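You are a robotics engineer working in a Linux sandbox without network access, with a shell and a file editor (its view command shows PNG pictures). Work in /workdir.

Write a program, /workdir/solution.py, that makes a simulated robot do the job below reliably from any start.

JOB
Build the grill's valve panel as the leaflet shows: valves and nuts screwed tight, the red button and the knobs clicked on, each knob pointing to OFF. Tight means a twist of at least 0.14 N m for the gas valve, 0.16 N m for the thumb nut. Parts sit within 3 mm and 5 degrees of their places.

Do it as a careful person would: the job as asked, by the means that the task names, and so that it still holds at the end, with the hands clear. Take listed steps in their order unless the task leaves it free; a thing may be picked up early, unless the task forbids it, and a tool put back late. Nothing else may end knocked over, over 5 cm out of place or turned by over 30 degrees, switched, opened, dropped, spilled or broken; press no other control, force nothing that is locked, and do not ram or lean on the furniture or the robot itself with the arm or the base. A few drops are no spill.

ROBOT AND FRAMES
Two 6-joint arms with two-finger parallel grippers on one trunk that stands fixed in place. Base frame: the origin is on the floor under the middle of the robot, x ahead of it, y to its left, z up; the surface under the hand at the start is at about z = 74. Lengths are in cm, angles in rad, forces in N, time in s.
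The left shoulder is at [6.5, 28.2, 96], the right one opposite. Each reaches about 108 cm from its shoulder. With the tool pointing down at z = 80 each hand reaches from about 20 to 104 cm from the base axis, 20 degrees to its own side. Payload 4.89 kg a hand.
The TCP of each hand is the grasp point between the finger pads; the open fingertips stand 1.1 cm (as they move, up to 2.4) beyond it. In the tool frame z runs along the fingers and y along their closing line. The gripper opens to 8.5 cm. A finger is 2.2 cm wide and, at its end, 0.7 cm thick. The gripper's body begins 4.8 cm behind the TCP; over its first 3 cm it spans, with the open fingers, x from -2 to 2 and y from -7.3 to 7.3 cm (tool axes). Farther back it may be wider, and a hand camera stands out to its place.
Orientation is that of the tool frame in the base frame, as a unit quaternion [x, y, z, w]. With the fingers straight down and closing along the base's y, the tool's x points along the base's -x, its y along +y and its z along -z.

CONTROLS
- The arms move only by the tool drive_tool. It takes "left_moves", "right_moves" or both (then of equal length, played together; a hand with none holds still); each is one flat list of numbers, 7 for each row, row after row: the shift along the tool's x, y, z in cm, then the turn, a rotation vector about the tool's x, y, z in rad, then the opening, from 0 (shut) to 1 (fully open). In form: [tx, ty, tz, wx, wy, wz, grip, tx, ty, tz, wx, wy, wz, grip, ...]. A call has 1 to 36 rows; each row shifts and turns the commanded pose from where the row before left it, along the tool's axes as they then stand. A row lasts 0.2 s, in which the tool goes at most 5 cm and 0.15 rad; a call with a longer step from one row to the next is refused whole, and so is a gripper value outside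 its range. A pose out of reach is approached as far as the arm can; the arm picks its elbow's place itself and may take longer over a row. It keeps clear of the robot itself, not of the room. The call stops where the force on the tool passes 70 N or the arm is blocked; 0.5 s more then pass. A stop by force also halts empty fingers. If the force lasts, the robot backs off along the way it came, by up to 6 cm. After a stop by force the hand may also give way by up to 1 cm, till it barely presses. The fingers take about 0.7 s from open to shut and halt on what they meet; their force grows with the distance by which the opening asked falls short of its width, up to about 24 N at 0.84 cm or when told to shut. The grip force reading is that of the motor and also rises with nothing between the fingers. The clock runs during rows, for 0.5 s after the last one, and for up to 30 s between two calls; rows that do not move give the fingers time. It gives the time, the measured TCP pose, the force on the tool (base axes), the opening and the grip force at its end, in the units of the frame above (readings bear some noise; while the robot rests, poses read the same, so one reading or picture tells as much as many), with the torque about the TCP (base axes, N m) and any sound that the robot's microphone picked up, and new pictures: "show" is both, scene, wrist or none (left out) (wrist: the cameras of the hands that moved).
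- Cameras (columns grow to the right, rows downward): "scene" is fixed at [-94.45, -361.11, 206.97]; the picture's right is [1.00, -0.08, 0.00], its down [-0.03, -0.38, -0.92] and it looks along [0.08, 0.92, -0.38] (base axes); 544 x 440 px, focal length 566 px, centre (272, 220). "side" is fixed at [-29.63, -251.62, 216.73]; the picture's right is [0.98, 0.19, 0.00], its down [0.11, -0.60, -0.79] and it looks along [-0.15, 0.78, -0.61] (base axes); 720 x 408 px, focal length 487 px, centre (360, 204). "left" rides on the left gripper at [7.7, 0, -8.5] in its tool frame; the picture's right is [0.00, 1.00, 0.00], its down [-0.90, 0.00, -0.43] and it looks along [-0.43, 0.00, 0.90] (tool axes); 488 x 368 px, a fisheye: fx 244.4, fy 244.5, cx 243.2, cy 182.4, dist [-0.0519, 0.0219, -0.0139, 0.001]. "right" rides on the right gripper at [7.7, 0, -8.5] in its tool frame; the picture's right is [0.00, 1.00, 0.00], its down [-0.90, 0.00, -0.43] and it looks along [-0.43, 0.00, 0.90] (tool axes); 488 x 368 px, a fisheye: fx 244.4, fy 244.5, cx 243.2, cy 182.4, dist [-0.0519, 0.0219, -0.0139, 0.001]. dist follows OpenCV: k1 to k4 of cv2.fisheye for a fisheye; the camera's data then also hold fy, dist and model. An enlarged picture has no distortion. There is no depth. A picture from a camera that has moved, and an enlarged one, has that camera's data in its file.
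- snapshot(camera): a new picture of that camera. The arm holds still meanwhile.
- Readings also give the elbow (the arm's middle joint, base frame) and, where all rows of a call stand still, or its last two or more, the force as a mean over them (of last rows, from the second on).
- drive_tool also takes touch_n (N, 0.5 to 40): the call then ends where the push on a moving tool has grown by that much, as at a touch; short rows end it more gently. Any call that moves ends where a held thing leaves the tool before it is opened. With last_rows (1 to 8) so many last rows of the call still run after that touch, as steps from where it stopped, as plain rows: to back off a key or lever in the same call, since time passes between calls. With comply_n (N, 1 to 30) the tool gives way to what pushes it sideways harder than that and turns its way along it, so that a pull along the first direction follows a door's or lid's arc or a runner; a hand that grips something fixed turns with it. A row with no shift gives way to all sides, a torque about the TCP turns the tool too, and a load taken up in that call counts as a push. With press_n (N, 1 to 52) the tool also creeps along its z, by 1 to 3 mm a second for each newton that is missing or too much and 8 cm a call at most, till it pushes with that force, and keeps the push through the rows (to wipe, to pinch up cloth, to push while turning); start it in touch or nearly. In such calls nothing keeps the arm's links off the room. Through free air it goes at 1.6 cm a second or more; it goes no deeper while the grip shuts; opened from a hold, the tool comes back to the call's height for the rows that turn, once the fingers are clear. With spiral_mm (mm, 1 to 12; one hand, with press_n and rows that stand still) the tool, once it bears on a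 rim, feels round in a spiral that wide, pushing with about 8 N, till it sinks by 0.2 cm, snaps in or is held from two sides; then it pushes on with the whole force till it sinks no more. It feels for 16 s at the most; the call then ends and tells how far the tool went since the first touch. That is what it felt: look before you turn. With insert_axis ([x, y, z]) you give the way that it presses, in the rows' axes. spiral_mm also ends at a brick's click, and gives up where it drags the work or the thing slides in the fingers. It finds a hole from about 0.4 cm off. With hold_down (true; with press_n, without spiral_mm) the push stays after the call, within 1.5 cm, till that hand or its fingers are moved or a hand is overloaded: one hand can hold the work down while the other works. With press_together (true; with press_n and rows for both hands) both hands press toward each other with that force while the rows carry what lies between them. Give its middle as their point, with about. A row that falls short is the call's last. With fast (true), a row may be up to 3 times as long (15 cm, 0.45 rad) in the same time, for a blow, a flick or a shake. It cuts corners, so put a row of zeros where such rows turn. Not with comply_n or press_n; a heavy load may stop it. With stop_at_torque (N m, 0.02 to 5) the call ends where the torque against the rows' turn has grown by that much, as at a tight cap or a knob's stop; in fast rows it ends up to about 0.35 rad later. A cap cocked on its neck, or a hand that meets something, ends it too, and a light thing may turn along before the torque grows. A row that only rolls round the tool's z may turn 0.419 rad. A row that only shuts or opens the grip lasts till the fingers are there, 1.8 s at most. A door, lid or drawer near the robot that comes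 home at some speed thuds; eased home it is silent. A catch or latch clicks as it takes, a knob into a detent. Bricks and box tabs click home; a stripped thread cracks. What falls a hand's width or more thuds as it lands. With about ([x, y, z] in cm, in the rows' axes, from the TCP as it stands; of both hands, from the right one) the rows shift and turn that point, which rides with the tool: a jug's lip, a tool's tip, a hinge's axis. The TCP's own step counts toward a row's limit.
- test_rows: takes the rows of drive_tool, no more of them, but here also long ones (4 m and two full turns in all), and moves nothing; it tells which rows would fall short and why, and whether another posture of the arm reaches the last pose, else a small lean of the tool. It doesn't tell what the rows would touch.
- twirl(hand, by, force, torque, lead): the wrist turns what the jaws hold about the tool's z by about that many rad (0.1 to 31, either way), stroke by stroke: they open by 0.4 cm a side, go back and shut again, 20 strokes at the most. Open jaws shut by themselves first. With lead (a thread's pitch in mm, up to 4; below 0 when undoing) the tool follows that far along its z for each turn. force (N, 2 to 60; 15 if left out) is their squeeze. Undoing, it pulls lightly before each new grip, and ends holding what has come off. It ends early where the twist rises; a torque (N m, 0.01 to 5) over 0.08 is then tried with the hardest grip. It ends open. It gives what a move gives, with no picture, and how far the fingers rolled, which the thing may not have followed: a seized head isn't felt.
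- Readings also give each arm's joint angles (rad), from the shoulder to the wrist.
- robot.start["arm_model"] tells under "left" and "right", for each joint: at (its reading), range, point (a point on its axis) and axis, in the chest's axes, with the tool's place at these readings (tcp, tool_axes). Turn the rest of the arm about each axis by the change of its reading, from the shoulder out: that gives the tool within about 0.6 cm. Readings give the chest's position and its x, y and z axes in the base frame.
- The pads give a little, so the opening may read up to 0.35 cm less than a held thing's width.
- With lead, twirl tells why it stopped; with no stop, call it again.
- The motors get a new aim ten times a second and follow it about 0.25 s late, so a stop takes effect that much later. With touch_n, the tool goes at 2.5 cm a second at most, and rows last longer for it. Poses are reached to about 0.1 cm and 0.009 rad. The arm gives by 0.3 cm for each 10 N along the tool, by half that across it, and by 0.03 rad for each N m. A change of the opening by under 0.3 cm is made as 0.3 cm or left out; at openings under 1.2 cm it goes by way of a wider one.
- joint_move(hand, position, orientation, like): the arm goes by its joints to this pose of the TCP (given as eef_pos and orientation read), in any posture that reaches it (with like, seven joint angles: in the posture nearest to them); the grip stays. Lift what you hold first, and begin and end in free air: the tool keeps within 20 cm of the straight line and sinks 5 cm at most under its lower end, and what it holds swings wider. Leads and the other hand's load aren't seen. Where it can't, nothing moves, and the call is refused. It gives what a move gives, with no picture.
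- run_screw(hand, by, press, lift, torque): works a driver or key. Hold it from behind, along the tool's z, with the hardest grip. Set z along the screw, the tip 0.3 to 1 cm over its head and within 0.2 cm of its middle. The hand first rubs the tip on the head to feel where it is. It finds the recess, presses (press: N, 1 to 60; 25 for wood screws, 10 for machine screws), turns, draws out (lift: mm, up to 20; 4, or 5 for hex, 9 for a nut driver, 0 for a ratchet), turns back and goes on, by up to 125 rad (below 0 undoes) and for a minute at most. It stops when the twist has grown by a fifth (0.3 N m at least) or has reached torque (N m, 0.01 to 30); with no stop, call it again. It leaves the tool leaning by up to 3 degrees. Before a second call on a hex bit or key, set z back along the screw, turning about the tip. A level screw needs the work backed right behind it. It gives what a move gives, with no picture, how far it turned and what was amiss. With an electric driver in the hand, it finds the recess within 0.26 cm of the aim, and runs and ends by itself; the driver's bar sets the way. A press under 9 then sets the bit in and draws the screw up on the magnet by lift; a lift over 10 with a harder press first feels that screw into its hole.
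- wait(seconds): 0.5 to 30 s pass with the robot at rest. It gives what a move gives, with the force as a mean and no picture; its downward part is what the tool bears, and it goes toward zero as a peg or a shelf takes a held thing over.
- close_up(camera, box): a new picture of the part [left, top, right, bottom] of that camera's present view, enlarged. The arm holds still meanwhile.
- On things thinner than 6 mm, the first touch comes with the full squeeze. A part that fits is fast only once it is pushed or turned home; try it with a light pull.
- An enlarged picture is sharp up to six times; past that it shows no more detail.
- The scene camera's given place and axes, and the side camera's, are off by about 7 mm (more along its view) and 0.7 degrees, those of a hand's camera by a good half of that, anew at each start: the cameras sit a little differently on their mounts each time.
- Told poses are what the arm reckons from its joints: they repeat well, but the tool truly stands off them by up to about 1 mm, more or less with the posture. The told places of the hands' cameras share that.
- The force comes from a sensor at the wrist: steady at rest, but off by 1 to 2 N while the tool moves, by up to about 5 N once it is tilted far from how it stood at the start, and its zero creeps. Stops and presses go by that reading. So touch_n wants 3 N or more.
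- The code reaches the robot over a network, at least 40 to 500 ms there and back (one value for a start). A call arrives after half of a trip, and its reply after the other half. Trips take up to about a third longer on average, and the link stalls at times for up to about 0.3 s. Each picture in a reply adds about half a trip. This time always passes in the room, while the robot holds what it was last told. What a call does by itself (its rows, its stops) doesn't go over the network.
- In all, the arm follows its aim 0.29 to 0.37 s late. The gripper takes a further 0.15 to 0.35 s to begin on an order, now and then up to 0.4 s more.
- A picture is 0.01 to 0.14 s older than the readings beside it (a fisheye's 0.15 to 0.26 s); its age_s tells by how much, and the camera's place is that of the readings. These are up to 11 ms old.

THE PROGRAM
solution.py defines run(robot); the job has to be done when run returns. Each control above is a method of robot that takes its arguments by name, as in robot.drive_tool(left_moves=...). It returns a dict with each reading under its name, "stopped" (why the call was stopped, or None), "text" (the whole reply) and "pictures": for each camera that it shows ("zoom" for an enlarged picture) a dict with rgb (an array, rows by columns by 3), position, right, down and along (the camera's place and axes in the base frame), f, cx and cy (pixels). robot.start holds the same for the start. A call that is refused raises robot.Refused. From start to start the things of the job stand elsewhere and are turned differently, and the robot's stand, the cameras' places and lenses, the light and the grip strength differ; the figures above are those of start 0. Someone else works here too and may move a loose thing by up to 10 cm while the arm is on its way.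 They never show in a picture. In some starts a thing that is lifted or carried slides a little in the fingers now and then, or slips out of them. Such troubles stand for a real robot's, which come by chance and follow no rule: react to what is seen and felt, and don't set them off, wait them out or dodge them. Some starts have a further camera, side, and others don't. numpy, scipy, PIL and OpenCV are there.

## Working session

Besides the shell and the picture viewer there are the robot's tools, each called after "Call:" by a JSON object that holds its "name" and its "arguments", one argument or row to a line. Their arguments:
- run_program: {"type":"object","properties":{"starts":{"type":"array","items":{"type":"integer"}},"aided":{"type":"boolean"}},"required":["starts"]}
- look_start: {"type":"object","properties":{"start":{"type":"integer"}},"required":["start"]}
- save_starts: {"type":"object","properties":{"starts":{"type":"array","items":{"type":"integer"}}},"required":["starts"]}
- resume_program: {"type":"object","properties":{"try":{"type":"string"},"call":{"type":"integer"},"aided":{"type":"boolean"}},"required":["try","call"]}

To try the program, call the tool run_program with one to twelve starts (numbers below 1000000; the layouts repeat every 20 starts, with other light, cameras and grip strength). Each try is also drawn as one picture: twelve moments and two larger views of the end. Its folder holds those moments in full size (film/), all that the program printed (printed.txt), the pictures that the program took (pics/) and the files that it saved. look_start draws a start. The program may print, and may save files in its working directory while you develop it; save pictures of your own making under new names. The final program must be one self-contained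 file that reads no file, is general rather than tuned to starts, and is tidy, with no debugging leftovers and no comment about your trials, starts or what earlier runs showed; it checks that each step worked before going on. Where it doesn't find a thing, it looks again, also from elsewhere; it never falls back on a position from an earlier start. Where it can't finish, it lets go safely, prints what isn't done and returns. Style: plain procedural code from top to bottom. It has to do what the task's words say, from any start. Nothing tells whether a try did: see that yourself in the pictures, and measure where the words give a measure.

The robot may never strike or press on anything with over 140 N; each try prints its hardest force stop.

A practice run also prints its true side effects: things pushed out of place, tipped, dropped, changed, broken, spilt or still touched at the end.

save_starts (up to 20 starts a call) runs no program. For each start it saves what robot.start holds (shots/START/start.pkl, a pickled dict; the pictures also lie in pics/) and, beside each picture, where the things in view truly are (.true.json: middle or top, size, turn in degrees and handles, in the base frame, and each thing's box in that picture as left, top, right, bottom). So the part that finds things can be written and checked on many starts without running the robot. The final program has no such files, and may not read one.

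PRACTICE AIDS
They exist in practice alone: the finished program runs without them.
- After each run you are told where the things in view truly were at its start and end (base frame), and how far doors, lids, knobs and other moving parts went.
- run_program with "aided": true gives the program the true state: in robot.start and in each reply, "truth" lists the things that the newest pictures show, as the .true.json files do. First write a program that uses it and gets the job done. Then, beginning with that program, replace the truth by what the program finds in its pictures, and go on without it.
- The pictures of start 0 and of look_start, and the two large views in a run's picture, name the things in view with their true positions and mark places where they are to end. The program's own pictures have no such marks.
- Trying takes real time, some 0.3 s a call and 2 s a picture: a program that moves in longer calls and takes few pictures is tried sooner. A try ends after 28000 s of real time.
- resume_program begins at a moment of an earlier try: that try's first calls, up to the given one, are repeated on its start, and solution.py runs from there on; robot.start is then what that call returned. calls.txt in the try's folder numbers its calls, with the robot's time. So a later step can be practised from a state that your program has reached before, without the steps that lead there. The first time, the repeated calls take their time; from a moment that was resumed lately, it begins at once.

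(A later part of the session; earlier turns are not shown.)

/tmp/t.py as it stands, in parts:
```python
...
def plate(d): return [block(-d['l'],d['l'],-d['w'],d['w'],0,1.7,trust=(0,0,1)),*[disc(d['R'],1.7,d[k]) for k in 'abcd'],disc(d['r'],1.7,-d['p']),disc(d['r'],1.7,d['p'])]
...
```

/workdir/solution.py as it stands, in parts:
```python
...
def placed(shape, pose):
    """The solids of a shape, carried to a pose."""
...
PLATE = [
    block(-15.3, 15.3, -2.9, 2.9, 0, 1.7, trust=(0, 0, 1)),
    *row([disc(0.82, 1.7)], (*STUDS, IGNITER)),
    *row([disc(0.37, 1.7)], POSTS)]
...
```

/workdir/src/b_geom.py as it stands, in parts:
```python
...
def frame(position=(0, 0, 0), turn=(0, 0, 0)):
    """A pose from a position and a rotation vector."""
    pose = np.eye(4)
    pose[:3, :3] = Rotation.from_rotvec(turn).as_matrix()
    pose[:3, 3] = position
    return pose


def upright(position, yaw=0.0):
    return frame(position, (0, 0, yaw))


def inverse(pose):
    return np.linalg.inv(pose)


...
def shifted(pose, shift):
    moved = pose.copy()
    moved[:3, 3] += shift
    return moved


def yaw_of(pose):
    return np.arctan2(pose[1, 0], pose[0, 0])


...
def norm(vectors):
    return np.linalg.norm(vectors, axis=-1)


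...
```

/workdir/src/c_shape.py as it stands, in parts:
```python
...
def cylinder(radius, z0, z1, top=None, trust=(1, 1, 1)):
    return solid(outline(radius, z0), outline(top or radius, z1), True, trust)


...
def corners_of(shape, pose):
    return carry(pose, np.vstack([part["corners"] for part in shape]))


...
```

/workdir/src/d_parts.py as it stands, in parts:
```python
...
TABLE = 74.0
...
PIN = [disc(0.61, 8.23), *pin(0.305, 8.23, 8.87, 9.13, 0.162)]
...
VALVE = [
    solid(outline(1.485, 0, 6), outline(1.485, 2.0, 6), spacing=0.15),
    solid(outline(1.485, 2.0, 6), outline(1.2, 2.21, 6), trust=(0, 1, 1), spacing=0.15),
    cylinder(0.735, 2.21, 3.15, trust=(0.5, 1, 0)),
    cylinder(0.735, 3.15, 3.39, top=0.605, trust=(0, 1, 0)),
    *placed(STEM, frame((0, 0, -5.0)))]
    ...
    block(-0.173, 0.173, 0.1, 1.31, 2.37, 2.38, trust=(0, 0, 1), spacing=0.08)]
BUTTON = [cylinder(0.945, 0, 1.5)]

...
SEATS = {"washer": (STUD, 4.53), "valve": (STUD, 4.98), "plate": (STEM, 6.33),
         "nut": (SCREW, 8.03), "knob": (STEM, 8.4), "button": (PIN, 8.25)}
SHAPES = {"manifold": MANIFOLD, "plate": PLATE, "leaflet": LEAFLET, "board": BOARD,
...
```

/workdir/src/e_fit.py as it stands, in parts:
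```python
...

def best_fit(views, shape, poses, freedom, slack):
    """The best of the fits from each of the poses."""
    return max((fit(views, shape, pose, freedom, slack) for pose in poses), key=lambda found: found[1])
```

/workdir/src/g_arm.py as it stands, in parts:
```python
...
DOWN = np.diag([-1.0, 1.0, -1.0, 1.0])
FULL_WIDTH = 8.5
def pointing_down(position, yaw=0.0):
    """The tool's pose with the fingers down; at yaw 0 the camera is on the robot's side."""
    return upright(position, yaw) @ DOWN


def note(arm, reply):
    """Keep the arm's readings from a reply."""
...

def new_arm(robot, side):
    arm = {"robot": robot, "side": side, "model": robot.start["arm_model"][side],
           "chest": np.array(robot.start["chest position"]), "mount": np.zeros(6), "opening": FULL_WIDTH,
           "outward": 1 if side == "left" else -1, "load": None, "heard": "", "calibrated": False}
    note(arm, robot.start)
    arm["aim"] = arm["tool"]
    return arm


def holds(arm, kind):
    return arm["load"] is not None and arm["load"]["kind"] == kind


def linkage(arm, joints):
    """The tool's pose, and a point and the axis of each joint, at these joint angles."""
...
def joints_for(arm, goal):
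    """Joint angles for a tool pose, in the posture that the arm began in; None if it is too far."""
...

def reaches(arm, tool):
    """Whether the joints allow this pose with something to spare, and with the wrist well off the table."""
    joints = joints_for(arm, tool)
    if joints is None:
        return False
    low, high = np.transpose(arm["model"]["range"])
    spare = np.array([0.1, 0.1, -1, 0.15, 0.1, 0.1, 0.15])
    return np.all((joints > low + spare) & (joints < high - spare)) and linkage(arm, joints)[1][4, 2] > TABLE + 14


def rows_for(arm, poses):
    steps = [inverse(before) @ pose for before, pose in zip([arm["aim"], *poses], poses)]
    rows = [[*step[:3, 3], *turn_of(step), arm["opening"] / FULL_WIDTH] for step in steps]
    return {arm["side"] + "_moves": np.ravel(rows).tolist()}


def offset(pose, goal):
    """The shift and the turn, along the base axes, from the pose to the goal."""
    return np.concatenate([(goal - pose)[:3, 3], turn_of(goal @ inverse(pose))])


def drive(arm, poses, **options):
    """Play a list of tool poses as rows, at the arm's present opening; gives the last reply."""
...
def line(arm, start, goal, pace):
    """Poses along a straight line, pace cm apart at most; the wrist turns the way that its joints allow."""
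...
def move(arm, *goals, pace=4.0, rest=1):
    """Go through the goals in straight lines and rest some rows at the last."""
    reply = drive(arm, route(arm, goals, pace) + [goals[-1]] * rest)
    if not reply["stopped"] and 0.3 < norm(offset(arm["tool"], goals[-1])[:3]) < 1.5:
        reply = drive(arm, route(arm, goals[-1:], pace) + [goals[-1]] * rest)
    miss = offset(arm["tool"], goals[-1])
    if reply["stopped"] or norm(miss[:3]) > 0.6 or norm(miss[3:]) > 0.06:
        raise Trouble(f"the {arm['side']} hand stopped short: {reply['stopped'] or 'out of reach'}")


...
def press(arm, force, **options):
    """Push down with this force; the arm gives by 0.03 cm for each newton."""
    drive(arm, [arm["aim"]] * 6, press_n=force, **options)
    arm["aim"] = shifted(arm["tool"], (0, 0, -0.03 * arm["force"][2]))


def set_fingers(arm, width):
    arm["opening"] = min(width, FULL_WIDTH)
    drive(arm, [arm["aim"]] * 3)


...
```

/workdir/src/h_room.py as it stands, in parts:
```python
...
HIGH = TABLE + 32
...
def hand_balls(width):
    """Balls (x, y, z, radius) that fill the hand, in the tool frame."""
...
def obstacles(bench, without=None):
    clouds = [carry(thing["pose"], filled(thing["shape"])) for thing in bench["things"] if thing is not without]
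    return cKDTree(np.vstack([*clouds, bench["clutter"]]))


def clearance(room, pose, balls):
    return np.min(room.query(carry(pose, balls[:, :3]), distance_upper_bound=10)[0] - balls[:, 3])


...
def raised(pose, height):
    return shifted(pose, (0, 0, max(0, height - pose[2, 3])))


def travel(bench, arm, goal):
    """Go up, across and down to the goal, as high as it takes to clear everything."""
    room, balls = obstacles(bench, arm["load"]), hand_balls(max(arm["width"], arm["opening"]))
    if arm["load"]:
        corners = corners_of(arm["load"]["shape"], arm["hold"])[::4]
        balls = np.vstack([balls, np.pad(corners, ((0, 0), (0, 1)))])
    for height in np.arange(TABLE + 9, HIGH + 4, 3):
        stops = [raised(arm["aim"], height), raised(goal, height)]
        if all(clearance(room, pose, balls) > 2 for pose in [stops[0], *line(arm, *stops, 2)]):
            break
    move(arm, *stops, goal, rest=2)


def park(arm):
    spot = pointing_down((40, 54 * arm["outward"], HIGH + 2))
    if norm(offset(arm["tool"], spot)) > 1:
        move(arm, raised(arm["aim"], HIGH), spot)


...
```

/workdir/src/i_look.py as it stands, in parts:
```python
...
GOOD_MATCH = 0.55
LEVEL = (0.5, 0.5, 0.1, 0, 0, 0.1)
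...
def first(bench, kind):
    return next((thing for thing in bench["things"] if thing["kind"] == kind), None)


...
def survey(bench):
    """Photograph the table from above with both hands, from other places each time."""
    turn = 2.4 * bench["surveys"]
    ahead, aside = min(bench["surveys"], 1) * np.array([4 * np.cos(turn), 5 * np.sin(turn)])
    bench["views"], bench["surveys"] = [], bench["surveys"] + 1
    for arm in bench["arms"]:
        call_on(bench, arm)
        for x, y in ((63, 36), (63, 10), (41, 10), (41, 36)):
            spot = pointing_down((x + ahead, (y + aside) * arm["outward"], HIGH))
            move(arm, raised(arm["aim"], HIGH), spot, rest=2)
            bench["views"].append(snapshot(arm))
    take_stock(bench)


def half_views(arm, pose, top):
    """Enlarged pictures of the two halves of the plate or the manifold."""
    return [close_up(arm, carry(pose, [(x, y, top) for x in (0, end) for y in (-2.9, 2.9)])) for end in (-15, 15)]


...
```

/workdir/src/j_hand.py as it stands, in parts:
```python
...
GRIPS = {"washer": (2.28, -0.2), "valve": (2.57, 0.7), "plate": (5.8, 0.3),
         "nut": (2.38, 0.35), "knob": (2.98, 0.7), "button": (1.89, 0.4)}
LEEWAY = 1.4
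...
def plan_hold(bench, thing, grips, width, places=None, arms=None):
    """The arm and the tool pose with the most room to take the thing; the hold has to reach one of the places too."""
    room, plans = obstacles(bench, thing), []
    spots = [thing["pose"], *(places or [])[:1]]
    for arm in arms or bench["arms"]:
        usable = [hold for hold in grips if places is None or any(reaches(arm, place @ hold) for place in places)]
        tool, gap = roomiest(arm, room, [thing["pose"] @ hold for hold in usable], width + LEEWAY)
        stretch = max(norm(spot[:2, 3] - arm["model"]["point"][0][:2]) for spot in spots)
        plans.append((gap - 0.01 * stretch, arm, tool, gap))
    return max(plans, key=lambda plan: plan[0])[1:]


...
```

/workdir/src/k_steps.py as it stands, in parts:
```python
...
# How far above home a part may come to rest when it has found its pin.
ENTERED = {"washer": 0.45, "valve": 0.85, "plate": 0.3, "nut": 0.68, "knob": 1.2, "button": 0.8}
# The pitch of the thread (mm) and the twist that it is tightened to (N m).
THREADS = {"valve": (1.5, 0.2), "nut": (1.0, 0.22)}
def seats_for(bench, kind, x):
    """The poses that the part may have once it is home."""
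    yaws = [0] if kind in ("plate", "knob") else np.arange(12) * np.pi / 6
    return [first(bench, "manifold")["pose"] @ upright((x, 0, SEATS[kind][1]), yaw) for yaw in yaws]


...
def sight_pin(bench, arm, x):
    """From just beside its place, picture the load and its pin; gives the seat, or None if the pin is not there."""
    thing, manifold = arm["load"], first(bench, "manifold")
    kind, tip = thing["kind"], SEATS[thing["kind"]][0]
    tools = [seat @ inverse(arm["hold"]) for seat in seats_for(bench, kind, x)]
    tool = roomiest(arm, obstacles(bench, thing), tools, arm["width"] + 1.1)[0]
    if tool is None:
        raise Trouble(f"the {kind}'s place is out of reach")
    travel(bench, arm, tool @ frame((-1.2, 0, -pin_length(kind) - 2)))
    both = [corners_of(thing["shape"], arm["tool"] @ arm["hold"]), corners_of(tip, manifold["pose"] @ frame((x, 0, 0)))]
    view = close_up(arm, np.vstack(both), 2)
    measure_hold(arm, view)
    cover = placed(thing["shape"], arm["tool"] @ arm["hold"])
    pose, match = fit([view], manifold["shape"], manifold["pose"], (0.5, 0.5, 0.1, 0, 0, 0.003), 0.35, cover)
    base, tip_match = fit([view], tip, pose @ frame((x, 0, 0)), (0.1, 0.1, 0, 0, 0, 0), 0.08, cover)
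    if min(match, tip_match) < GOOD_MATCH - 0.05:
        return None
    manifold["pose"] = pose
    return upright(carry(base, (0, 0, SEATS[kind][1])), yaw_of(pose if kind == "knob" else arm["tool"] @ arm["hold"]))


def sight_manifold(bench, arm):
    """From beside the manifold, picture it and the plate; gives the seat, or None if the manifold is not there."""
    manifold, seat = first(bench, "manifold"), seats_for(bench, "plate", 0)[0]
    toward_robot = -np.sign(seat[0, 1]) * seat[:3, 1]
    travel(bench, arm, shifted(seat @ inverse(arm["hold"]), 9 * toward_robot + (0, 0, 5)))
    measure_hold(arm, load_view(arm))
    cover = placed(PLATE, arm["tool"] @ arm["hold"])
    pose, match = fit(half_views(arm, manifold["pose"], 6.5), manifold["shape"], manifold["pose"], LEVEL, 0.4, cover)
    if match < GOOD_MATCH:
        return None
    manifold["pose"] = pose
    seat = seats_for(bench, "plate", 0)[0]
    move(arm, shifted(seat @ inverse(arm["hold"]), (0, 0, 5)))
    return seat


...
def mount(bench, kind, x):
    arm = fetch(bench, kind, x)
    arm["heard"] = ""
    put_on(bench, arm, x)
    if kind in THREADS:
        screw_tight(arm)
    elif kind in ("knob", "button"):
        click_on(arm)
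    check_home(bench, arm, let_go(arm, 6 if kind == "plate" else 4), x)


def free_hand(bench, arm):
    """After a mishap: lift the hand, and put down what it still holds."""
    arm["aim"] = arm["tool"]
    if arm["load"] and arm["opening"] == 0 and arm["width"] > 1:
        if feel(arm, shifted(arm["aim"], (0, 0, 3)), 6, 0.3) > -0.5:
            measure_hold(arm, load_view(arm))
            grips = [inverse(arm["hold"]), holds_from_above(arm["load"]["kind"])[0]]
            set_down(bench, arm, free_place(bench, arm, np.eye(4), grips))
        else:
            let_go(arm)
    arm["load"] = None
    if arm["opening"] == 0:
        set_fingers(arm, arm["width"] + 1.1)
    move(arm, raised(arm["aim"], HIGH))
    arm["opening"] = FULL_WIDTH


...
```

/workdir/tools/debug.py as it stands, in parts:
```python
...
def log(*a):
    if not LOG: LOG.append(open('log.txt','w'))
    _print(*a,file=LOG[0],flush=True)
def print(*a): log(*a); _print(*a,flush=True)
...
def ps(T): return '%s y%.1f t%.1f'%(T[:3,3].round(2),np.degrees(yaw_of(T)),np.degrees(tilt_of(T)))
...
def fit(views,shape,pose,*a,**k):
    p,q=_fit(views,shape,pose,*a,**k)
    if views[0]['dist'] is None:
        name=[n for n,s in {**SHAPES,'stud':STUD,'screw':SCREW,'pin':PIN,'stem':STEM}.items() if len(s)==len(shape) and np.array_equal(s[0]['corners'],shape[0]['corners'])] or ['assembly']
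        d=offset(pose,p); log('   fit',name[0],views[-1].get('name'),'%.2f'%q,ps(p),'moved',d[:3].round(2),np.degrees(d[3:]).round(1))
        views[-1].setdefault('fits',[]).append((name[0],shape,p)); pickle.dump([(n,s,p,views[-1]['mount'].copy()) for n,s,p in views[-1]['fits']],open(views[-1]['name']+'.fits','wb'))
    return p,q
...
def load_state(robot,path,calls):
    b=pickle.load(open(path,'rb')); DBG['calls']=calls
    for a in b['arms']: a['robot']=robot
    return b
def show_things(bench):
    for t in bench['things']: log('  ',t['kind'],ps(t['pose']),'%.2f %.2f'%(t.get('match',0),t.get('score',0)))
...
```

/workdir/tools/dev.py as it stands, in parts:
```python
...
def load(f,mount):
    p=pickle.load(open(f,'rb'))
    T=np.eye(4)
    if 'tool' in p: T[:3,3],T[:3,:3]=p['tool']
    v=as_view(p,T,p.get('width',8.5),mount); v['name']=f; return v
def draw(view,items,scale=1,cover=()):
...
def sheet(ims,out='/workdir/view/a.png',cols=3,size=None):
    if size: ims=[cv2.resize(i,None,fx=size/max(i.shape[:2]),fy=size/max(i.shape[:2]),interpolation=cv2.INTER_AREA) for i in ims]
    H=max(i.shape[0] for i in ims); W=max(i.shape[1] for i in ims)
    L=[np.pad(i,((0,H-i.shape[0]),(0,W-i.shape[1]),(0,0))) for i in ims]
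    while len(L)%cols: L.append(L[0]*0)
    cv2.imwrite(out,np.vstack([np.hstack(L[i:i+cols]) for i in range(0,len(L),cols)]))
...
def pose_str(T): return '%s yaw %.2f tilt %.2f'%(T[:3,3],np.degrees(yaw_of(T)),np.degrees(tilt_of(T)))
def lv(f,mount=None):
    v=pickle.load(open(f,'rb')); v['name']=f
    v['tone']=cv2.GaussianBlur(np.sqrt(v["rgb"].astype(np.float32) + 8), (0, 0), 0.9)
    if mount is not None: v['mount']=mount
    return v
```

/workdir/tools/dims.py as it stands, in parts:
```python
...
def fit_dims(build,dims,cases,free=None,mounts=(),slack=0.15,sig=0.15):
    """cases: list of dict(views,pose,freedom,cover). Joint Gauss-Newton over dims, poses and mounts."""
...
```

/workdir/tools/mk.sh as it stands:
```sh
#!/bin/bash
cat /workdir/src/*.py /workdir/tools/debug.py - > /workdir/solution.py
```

```bash
cd /workdir; grep -E 'fit button p' runs/015_start[14]/log.txt | cut -c1-110; cat > /tmp/s5.py <<'E'
exec(open('/workdir/tools/dims.py').read())
import re
cases=[]
for d in ('015_start1','015_start4'):
    names=sorted(set(re.findall(r'fit button (p\d+)',open('runs/%s/log.txt'%d).read())))[-3:]
    for k,z in zip(names,(74,None,82.4)):
        v=lv('runs/%s/%s.pkl'%(d,k)); p=[f for f in pickle.load(open('runs/%s/%s.fits'%(d,k),'rb')) if f[0]=='button'][-1][2]
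        p=upright(p[:3,3]); 
        if z: p[2,3]=z
        cases.append(dict(views=[v],pose=p,freedom=np.array([.3,.3,.04 if z else .1,.001,.001,0])))
def build(d): return [cylinder(d['r0'],0,d['h'],top=d['r']),cylinder(d['r'],d['h'],d['h2'],top=d['r2'],trust=(0,0.5,0))]
d=fit_dims(build,dict(r0=.95,r=.95,h=1.5,h2=1.7,r2=.7),cases,slack=0.08)
sheet([draw(v,[(build(d),c['pose'])],1.5) for c in cases for v in c['views']],cols=3,size=480)
E
python3 /tmp/s5.py; ls shots/3/pics; python3 - <<'E'
import cv2,glob,numpy as np
ims=[cv2.resize(cv2.imread(glob.glob('/workdir/shots/%d/pics/*scene.png'%i)[0]),(400,320)) for i in range(20)]
cv2.imwrite('/workdir/view/b.png',np.vstack([np.hstack(ims[i:i+5]) for i in range(0,20,5)]))
E
```

```text
runs/015_start1/log.txt:   fit button p082 0.83 [ 39.4  -14.02  74.08] y1.4 t0.0 moved [0.2  0.04 0.07] [0.  0
runs/015_start1/log.txt:   fit button p083 0.83 [55.69  6.95 85.16] y-55.1 t0.7 moved [ 0.03  0.01 -0.03] [-0.
runs/015_start1/log.txt:   fit button p083 0.85 [55.7   6.95 85.16] y-54.9 t0.4 moved [ 0. -0. -0.] [-0.  -0. 
runs/015_start1/log.txt:   fit button p084 0.86 [55.04  8.02 82.59] y-54.7 t0.3 moved [-0.08  0.08  0.14] [0. 
runs/015_start4/log.txt:   fit button p088 0.84 [ 32.75 -37.05  74.14] y0.2 t0.0 moved [-0.16 -0.05  0.14] [0.
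runs/015_start4/log.txt:   fit button p089 0.82 [ 53.27 -14.44  85.01] y-56.6 t0.7 moved [-0.04 -0.1  -0.15] [
runs/015_start4/log.txt:   fit button p089 0.82 [ 53.27 -14.46  84.99] y-56.4 t0.3 moved [ 0.01 -0.02 -0.01] [
runs/015_start4/log.txt:   fit button p090 0.86 [ 52.42 -13.31  82.73] y-55.6 t0.3 moved [-0.01  0.02  0.03] [
r0=0.955(0.007) r=0.956(0.003) h=1.537(0.020) h2=1.700(0.150) r2=0.700(0.150)
   [ 39.442 -14.021  73.983] yaw 0.00 tilt 0.00 [0.81]
   [55.74   6.884 85.047] yaw 0.00 tilt 0.00 [0.83]
   [55.092  7.94  82.406] yaw -0.00 tilt 0.00 [0.85]
   [ 32.799 -37.048  74.012] yaw -0.00 tilt 0.00 [0.83]
   [ 53.301 -14.524  84.87 ] yaw -0.00 tilt 0.00 [0.79]
   [ 52.497 -13.438  82.431] yaw -0.00 tilt 0.00 [0.84]
000_left.json
000_left.png
000_left.true.json
000_right.json
000_right.png
000_right.true.json
000_scene.json
000_scene.png
000_scene.true.json
000_side.json
000_side.png
000_side.true.json
```

View /workdir/view/a.png

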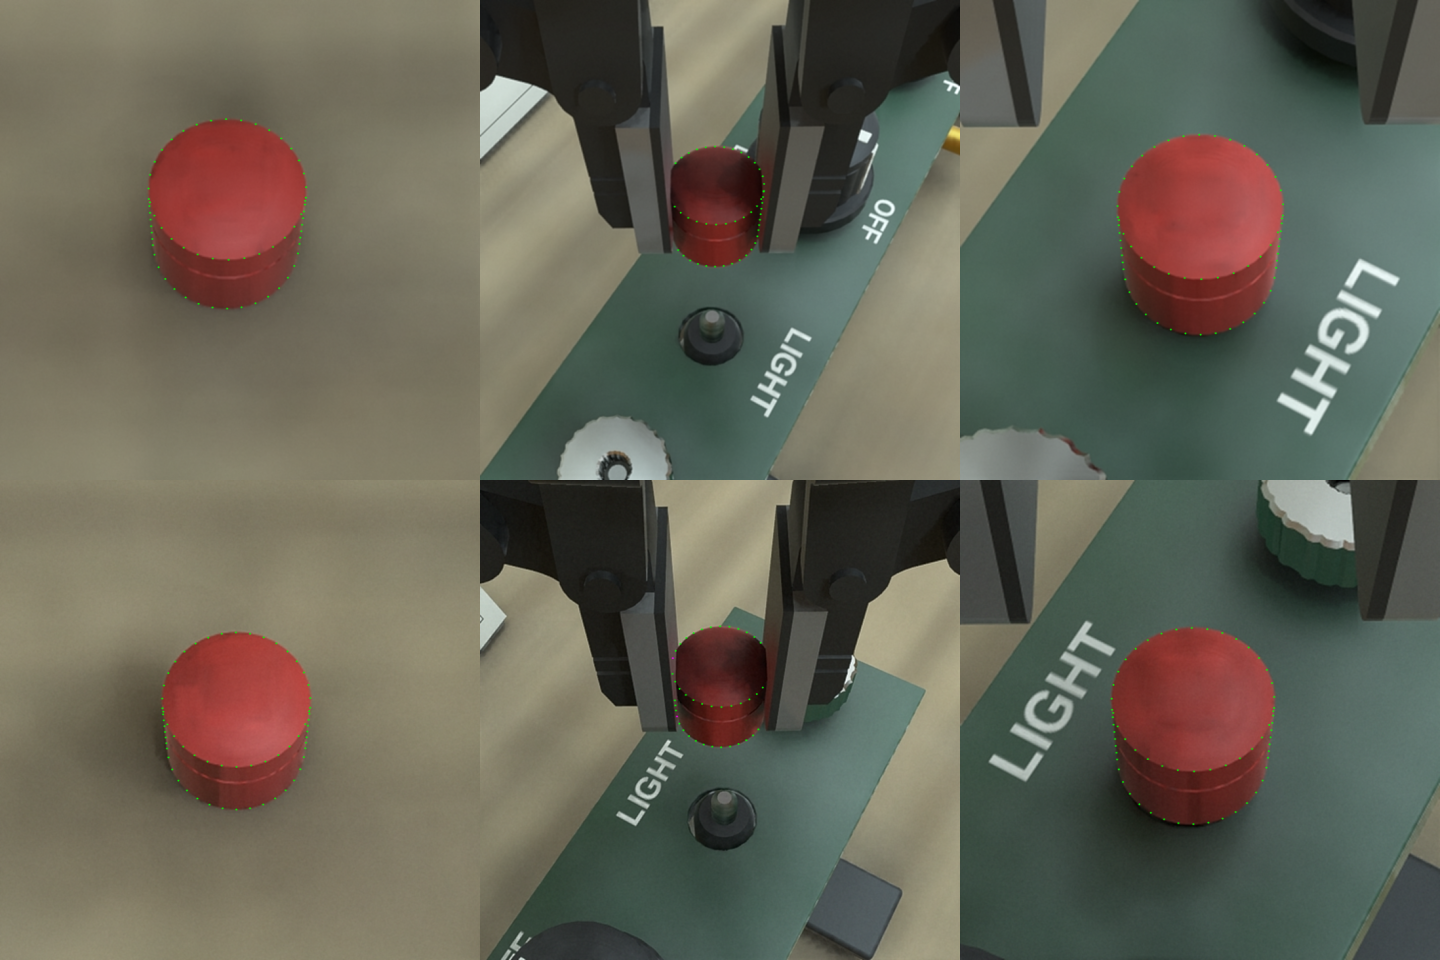

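View /workdir/view/b.png

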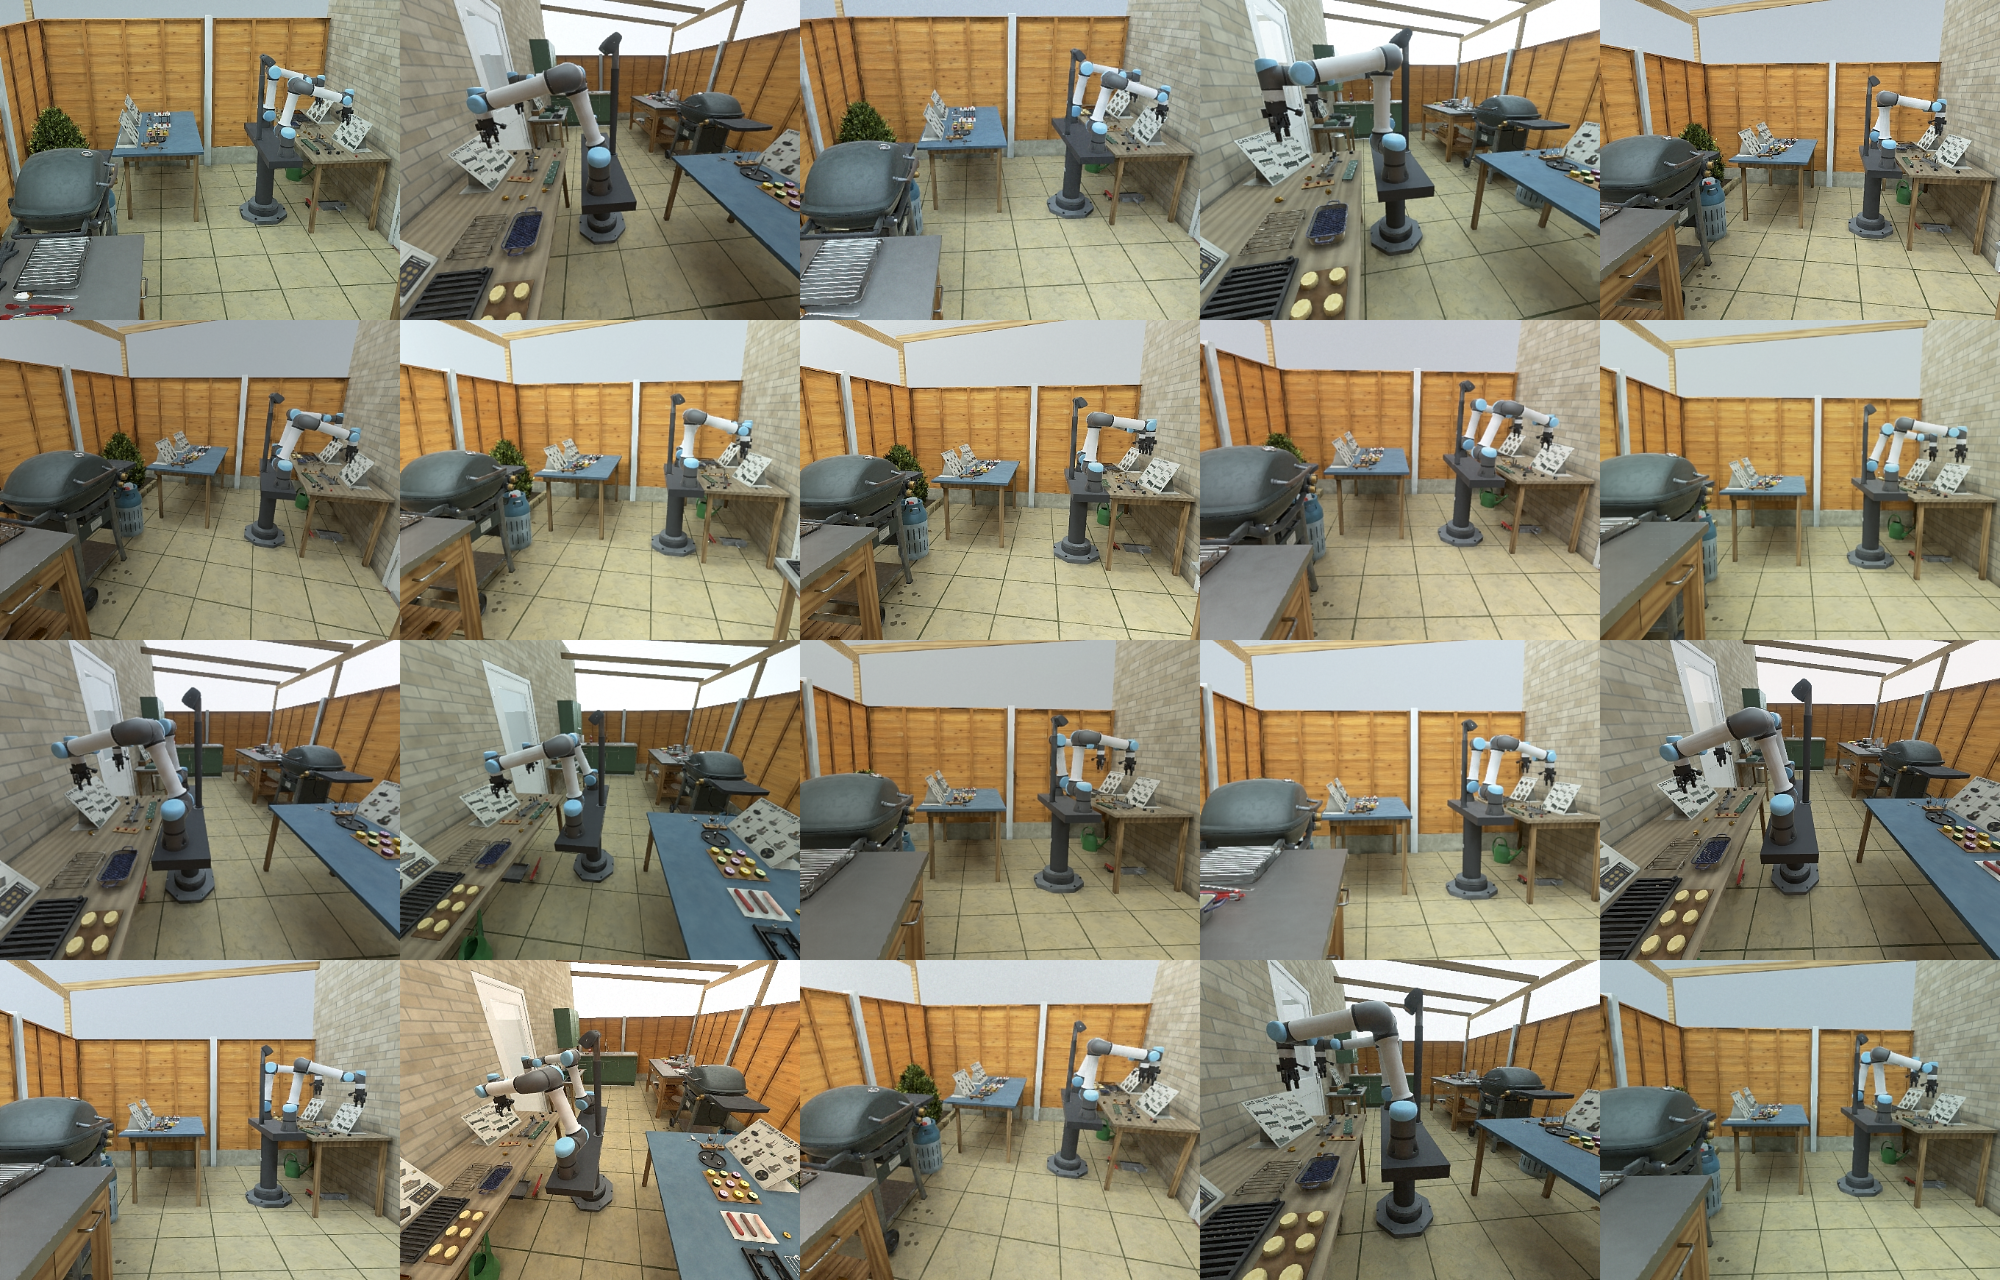

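```bash
cd /workdir; python3 - <<'E'
def sub(f,a,b):
    s=open(f).read(); assert a in s,(f,a); open(f,'w').write(s.replace(a,b))
sub('src/d_parts.py','BUTTON = [cylinder(0.945, 0, 1.5)]','BUTTON = [cylinder(0.956, 0, 1.54)]')
sub('src/d_parts.py','(PIN, 8.25)','(PIN, 8.4)')
sub('src/k_steps.py','"knob": 1.2, "button": 0.8','"knob": 0.4, "button": 0.4')
f='src/g_arm.py'
s=open(f).read(); i=s.index('def new_arm'); j=s.index('def holds(')
s=s[:i]+'''def new_arm(robot, side):
    model, chest = robot.start["arm_model"][side], np.array(robot.start["chest position"])
    arm = {"robot": robot, "side": side, "outward": 1 if side == "left" else -1, "model": model, "chest": chest,
           "base": chest + model["point"][0], "mount": np.zeros(6), "calibrated": False, "opening": FULL_WIDTH,
           "load": None, "heard": "", "swing": 0.0, "barred": []}
    note(arm, robot.start)
    arm["aim"] = arm["tool"]
    return arm


'''+s[j:]
i=s.index('def reaches'); j=s.index('def rows_for')
s=s[:i]+'''def reaches(arm, tool):
    """Whether the joints allow this pose, with the wrist clear of the table and of the other arm's base."""
    joints = joints_for(arm, tool)
    ways = [offset(tool, pose) for pose in arm["barred"]]
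    if joints is None or any(norm(way[:2]) < 4 and norm(way[3:]) < 0.3 for way in ways):
        return False
    low, high = np.transpose(arm["model"]["range"])
    spare, wrist = np.array([0.1, 0.1, -1, 0.04, 0.1, 0.1, 0.15]), linkage(arm, joints)[1][4:]
    return (np.all((joints > low + spare) & (joints < high - spare)) and wrist[0, 2] > TABLE + 14
            and norm(wrist[:, :2] - arm["base"][:2] * (1, -1)).min() > 20)


'''+s[j:]
s=s.replace('''    if reply["stopped"] or norm(miss[:3]) > 0.6 or norm(miss[3:]) > 0.06:
''','''    if reply["stopped"] or norm(miss[:3]) > 0.6 or norm(miss[3:]) > 0.06:
        arm["barred"] += [] if reply["stopped"] else goals[-1:]
''')
open(f,'w').write(s)
f='src/h_room.py'
s=open(f).read(); i=s.index('def travel')
s=s[:i]+'''def park(arm, swing=0.0):
    """Rest the hand at its own side, with the arm swung back by that much."""
    spots = [upright(arm["base"], turn * arm["outward"]) @ pointing_down((47, 17 * arm["outward"], HIGH - arm["base"][2]))
             for turn in np.linspace(arm["swing"], swing, 2 + int(abs(swing - arm["swing"]) / 0.3))]
    if norm(offset(arm["tool"], spots[-1])) > 1:
        move(arm, raised(arm["aim"], HIGH), *spots)
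        arm["swing"] = swing


def call_on(bench, arm, goal):
    """Clear the way for this arm: the other one parks, and swings back if the goal is near its shoulder."""
    other = next(other for other in bench["arms"] if other is not arm)
    park(other, 1.75 if norm(goal[:2, 3] - other["base"][:2]) < 52 else other["swing"])
    if arm["swing"]:
        park(arm)


def travel(bench, arm, goal):
    """Go up, across and down to the goal, as high as it takes to clear everything."""
    call_on(bench, arm, goal)
    room, balls = obstacles(bench, arm["load"]), hand_balls(max(arm["width"], arm["opening"]))
    if arm["load"]:
        corners = corners_of(arm["load"]["shape"], arm["hold"])[::4]
        balls = np.vstack([balls, np.pad(corners, ((0, 0), (0, 1)))])
    for height in np.arange(TABLE + 9, HIGH + 4, 3):
        stops = [raised(arm["aim"], height), raised(goal, height)]
        if all(clearance(room, pose, balls) > 2 for pose in [stops[0], *line(arm, *stops, 2)]):
            break
    move(arm, *stops, goal, rest=2)


'''
open(f,'w').write(s)
f='src/i_look.py'
sub(f,'''        call_on(bench, arm)
        for x, y in''','''        for x, y in''')
sub(f,'''            move(arm, raised(arm["aim"], HIGH), spot, rest=2)
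''','''            call_on(bench, arm, spot)
            move(arm, raised(arm["aim"], HIGH), spot, rest=2)
''')
sub(f,'''    call_on(bench, arm)
    for yaw, lean in ((0, 0), (-1.5, 0), (1.5, 0), (0, -0.5)):''','''    side = np.copysign(1.5, plate["pose"][1, 3])
    for yaw, lean in ((-side, 0), (0, 0), (side, 0), (side, -0.5)):''')
f='src/j_hand.py'
sub(f,'''    call_on(bench, arm)
''','')
sub(f,'arm["model"]["point"][0][:2]','arm["base"][:2]')
sub('tools/debug.py',"    for a in b['arms']: a['robot']=robot\n","    for a in b['arms']:\n        a['robot']=robot; a.setdefault('swing',0.); a.setdefault('barred',[]); a.setdefault('base',a['chest']+a['model']['point'][0])\n")
E
grep -n -m3 ' 12[01] \|^12[01] ' runs/015_start4/calls.txt; grep -B3 'state 04' runs/015_start4/log.txt | cut -c1-150
tools/mk.sh <<'E'
def run(robot):
    bench=load_state(robot,'/workdir/runs/015_start4/state_04_121.pkl',121); L,R=bench['arms']
    park(R,1.75); park(R)
    print(robot.test_rows(right_moves=[0,-60,0,0,0,0,1, 30,-25,20,0,0,0,1]))
    set_fingers(L,3.9); move(L,shifted(L['aim'],(0,0,-4)),pace=1); set_fingers(L,0)
    def turn(a,n=1,**k):
        drive(L,[L['aim']@upright((0,0,0),a*(i+1)) for i in range(n)]+[L['aim']@upright((0,0,0),a*n)]*3,**k); print('%.2f'%np.degrees(yaw_of(L['tool']@DOWN)),L['torque'],L['force'])
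    turn(0)
    for k in range(14): turn(0.008)
    set_fingers(L,3.9); turn(0); set_fingers(L,0); turn(0)
    press(L,15); print('pressed',L['torque'],L['force'])
    for k in range(12):
        turn(0.008,press_n=15)
        if abs(L['torque'][2])>0.42: break
    set_fingers(L,3.9); turn(0); move(L,shifted(L['aim'],(0,0,5)))
    m=first(bench,'manifold'); print(ps(m['pose']),ps(fit(half_views(L,m['pose'],6.5),m['shape'],m['pose'],LEVEL,.8)[0]))
E
```

```text
120:120 371.6 s drive_tool
121:121 371.7 s close_up
   #120 t 371.6 l [50.49  4.77 86.24] y-15.3 t0.5 F [-0.4  0.5 -0.5] T [-0.07 -0.07 -0.01] w 5.0
   fit valve p038 0.80 [50.63  4.64 79.08] y134.3 t0.3 moved [ 0.07  0.03 -0.02] [ 0.5 -0.1 -0.6]
>> seat valve [-0.07  0.12 -0.02] y-146.4 t0.3
== state 04_121 call 121
```

Call:
{"name": "resume_program", "arguments": {
  "try": "015_start4",
  "call": 121
}}

```text
start 4: the program ran to its end; ended at 432 s after 35 calls; force stops 0; side effects: none; picture: runs/016_start4/film.png
truly, at the start (base frame, cm): gas manifold middle [52.3, -4.1, 78.7], turned -79.0 degrees; sealing washer middle [40.7, 16.5, 76.2], turned -90.0 degrees; sealing washer middle [46.5, 16.5, 76.2], turned -90.0 degrees; sealing washer middle [52.3, 16.5, 76.2], turned -90.0 degrees; fascia plate middle [32.9, 3.0, 74.8], turned -92.0 degrees; gas valve middle [56.7, 24.3, 75.3], turned 63.0 degrees; gas valve middle [46.0, 23.4, 75.3], turned 74.0 degrees; gas valve middle [61.0, 33.9, 75.3], turned -50.0 degrees; thumb nut middle [37.6, -30.7, 74.7], turned 116.0 degrees; thumb nut middle [41.2, -14.7, 74.7], turned 31.0 degrees; control knob middle [32.1, -18.5, 75.2], turned 39.0 degrees; control knob middle [50.9, -27.1, 75.2], turned -109.0 degrees; control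 knob middle [67.4, -32.5, 75.2], turned -113.0 degrees; spark button middle [32.8, -36.9, 74.9], turned -144.0 degrees; leaflet middle [74.0, 3.1, 87.3], turned -83.0 degrees; peg board middle [46.5, 16.5, 75.3], turned -90.0 degrees
truly, at the end (base frame, cm): gas manifold middle [51.9, -4.0, 78.7], turned -82.0 degrees; sealing washer middle [52.6, -7.9, 78.8], turned -172.0 degrees; sealing washer middle [50.7, 4.7, 78.8], turned -142.0 degrees; sealing washer middle [51.6, -1.6, 78.8], turned -57.0 degrees; fascia plate middle [32.9, 3.0, 74.8], turned -92.0 degrees; gas valve middle [56.7, 24.3, 75.3], turned 63.0 degrees; gas valve middle [46.0, 23.4, 75.3], turned 74.0 degrees; gas valve middle [50.7, 4.7, 81.4], turned -51.0 degrees; thumb nut middle [37.6, -30.7, 74.7], turned 116.0 degrees; thumb nut middle [41.2, -14.7, 74.7], turned 31.0 degrees; control knob middle [32.1, -18.5, 75.2], turned 39.0 degrees; control knob middle [50.9, -27.1, 75.2], turned -109.0 degrees; control knob middle [67.4, -32.5, 75.2], turned -113.0 degrees; spark button middle [32.8, -36.9, 74.9], turned -144.0 degrees; peg board middle [46.5, 16.5, 75.3], turned -90.0 degrees; leaflet middle [74.0, 3.1, 87.3], turned -83.0 degrees
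{'stopped': None, 'text': 'right hand would fall short: row 1, 2 (row 1: joint 3 at its end (1 is at the shoulder); short by 5.7 cm and 0.0 rad; no clear posture reaches the last pose from here)', 'right hand would fall short': 'row 1, 2 (row 1: joint 3 at its end (1 is at the shoulder); short by 5.7 cm and 0.0 rad; no clear posture reaches the last pose from here)', 'pictures': {}}
-15.40 [-0.11 -0.08 -0.06] [-0.2  1.   0.2]
-15.63 [-0.08 -0.09 -0.01] [-0.5  0.6  0. ]
-15.74 [-0.11 -0.1   0.18] [-0.6  0.6  0.2]
-15.98 [-0.1  -0.06  0.24] [-0.3  0.4 -0.2]
-16.55 [-0.13 -0.03  0.22] [-0.2  0.7  0. ]
-17.25 [-0.09 -0.03  0.21] [-0.1  0.5  0. ]
-17.36 [-0.11 -0.03  0.24] [-0.2  0.7  0.2]
-17.95 [-0.15 -0.04  0.21] [-0.2  0.9  0. ]
-18.53 [-0.13 -0.07  0.25] [-0.4  0.7 -0.3]
-19.11 [-0.13 -0.06  0.23] [-0.3  0.8 -0.1]
-19.11 [-0.12 -0.04  0.25] [-0.2  0.7  0. ]
-19.70 [-0.11 -0.05  0.22] [-0.2  0.6  0. ]
-20.28 [-0.1  -0.06  0.25] [-0.3  0.6  0.2]
-20.84 [-0.13 -0.04  0.25] [-0.3  0.7  0.1]
-21.43 [-0.09 -0.03  0.25] [-0.2  0.5  0. ]
-21.43 [-0.07 -0.05  0.  ] [-0.3  0.5  0.2]
-21.43 [-0.07 -0.06  0.02] [-0.3  0.4  0.4]
pressed [-0.04  0.02  0.07] [-4.   2.8 14.7]
-21.43 [-0.07  0.04  0.25] [-3.9  2.9 14.8]
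-21.79 [-0.01  0.04  0.31] [-3.9  2.4 14.8]
-21.90 [-0.04  0.1   0.54] [-3.7  2.5 14.9]
-21.79 [-0.04 -0.09 -0.01] [-0.6  0.3  0.1]
[52.15 -4.11 74.12] y-79.3 t0.0 [52.25 -4.02 74.04] y-79.4 t0.0
```

```bash
cd /workdir; ls runs/016_start4/*.pkl; cat > /tmp/s6.py <<'E'
exec(open('/workdir/tools/dev.py').read())
b=pickle.load(open('runs/015_start4/state_04_121.pkl','rb')); m=first(b,'manifold')
ims=[]
for name,fs in (('before',['runs/015_start4/p038.pkl']),('next',['runs/015_start4/p042.pkl']),('after',sorted(glob.glob('runs/016_start4/p*.pkl'))[-2:])):
    V=[lv(f) for f in fs]; res=[]
    for a in np.radians([2,0,-2,-4,-6]):
        p0=m['pose']@frame((-8.8,0,0),(0,0,a))@frame((8.8,0,0))
        p,q=fit(V,m['shape'],p0,LEVEL,0.3); res.append((q,p)); print(name,round(np.degrees(a)),round(q,2),pose_str(p))
    p=max(res,key=lambda r:r[0])[1]; ims+=[draw(v,[(m['shape'],p)]) for v in V]
    vp=m['pose']@inverse(m['pose'])@p@frame((-8.8,0,4.98))
    if name!='next':
        pv,q=best_fit(V[:1],VALVE,[vp@upright((0,0,0),y) for y in np.radians([0,15,30,45])],LEVEL,0.2); print('  valve',round(q,2),'rel yaw mod 60: %.1f'%(np.degrees(yaw_of(inverse(p)@pv))%60))
sheet(ims,cols=4,size=440)
E
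python3 /tmp/s6.py
```

```text
runs/016_start4/p001.pkl
runs/016_start4/p002.pkl
before 2 0.76 [52.174 -4.038 74.078] yaw -79.90 tilt 0.00
before 0 0.76 [52.156 -4.04  74.081] yaw -80.00 tilt 0.00
before -2 0.75 [52.134 -4.044 74.085] yaw -80.14 tilt 0.00
before -4 0.75 [52.124 -4.046 74.086] yaw -80.20 tilt 0.00
before -6 0.75 [52.109 -4.048 74.088] yaw -80.29 tilt 0.00
  valve 0.8 rel yaw mod 60: 34.0
next 2 0.52 [52.362 -3.973 74.052] yaw -78.65 tilt 0.00
next 0 0.78 [51.914 -4.058 74.059] yaw -81.63 tilt 0.00
next -2 0.78 [51.914 -4.058 74.059] yaw -81.63 tilt 0.00
next -4 0.78 [51.913 -4.058 74.06 ] yaw -81.63 tilt 0.00
next -6 0.47 [51.283 -4.18  74.178] yaw -85.47 tilt 0.00
after 2 0.47 [52.463 -3.979 74.076] yaw -77.99 tilt 0.00
after 0 0.52 [52.066 -4.055 74.055] yaw -80.74 tilt 0.00
after -2 0.77 [51.888 -4.071 74.098] yaw -81.77 tilt 0.00
after -4 0.77 [51.887 -4.071 74.099] yaw -81.77 tilt 0.00
after -6 0.45 [51.304 -4.13  74.153] yaw -85.32 tilt 0.00
  valve 0.77 rel yaw mod 60: 29.9
```

View /workdir/view/a.png

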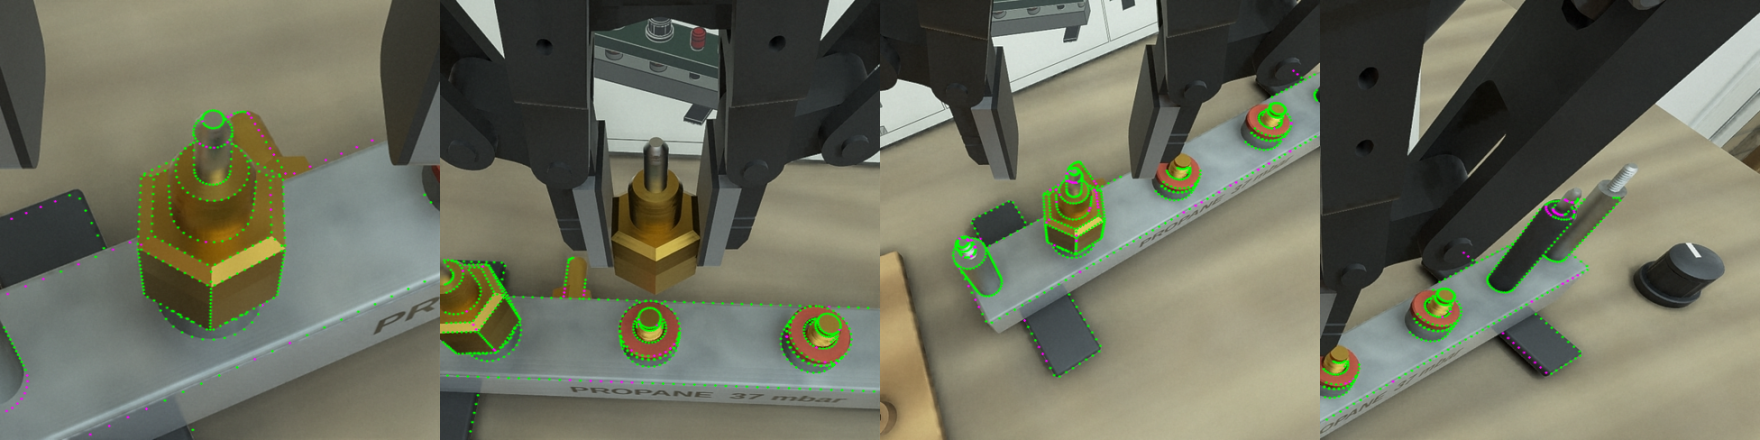

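```bash
cd /workdir; grep -c -i crack runs/016_start4/log.txt; python3 - <<'E'
def sub(f,a,b):
    s=open(f).read(); assert a in s,(f,a); open(f,'w').write(s.replace(a,b))
sub('src/e_fit.py','''def best_fit(views, shape, poses, freedom, slack):''','''def best_fit(views, shape, poses, freedom, slack, cover=()):''')
sub('src/e_fit.py','''fit(views, shape, pose, freedom, slack) for''','''fit(views, shape, pose, freedom, slack, cover) for''')
s=open('src/i_look.py').read().rstrip('\n')+'''


def measure_manifold(bench, arm, pivot, cover=()):
    """Correct the pose of the manifold, which may have turned about a place along it; gives whether it was found."""
    manifold, about = first(bench, "manifold"), frame((pivot, 0, 0))
    poses = [manifold["pose"] @ about @ upright((0, 0, 0), turn) @ inverse(about) for turn in np.arange(-3, 2) * 0.045]
    pose, match = best_fit(half_views(arm, manifold["pose"], 6.5), manifold["shape"], poses, LEVEL, 0.35, cover)
    if match > GOOD_MATCH + 0.05:
        manifold["pose"] = pose
    return match > GOOD_MATCH + 0.05


'''
open('src/i_look.py','w').write(s)
f='src/k_steps.py'
sub(f,'''    cover = placed(PLATE, arm["tool"] @ arm["hold"])
    pose, match = fit(half_views(arm, manifold["pose"], 6.5), manifold["shape"], manifold["pose"], LEVEL, 0.4, cover)
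    if match < GOOD_MATCH:
        return None
    manifold["pose"] = pose
''','''    if not measure_manifold(bench, arm, 0, placed(PLATE, arm["tool"] @ arm["hold"])):
        return None
''')
sub(f,'''    manifold, seat = first(bench, "manifold"), seats_for(bench, "plate", 0)[0]
''','''    seat = seats_for(bench, "plate", 0)[0]
''')
sub(f,'(0.5, 0.5, 0.1, 0, 0, 0.003)','(0.5, 0.5, 0.1, 0, 0, 0.005)')
sub(f,'''if kind == "plate" else 4), x)
''','''if kind == "plate" else 4), x)
    if kind in THREADS:
        measure_manifold(bench, arm, x)
''')
sub(f,'''        free_hand(bench, arm)
        park(arm)
''','''        try:
            free_hand(bench, arm)
            park(arm, arm["swing"])
        except (Trouble, robot.Refused) as trouble:
            print(f"Could not clear the {arm['side']} hand: {trouble}.")
''')
sub('src/j_hand.py','"nut": (2.38, 0.35), "knob": (2.98, 0.7), "button": (1.89, 0.4)','"nut": (2.38, 0.3), "knob": (2.98, 0.7), "button": (1.89, 0.25)')
sub('tools/debug.py',"pickle.dump([(n,s,p,","pickle.dump([(n,s if len(s)<12 else None,p,")
E
tools/mk.sh </dev/null; python3 -c "import ast;ast.parse(open('/workdir/solution.py').read())"
```

```text
0
```

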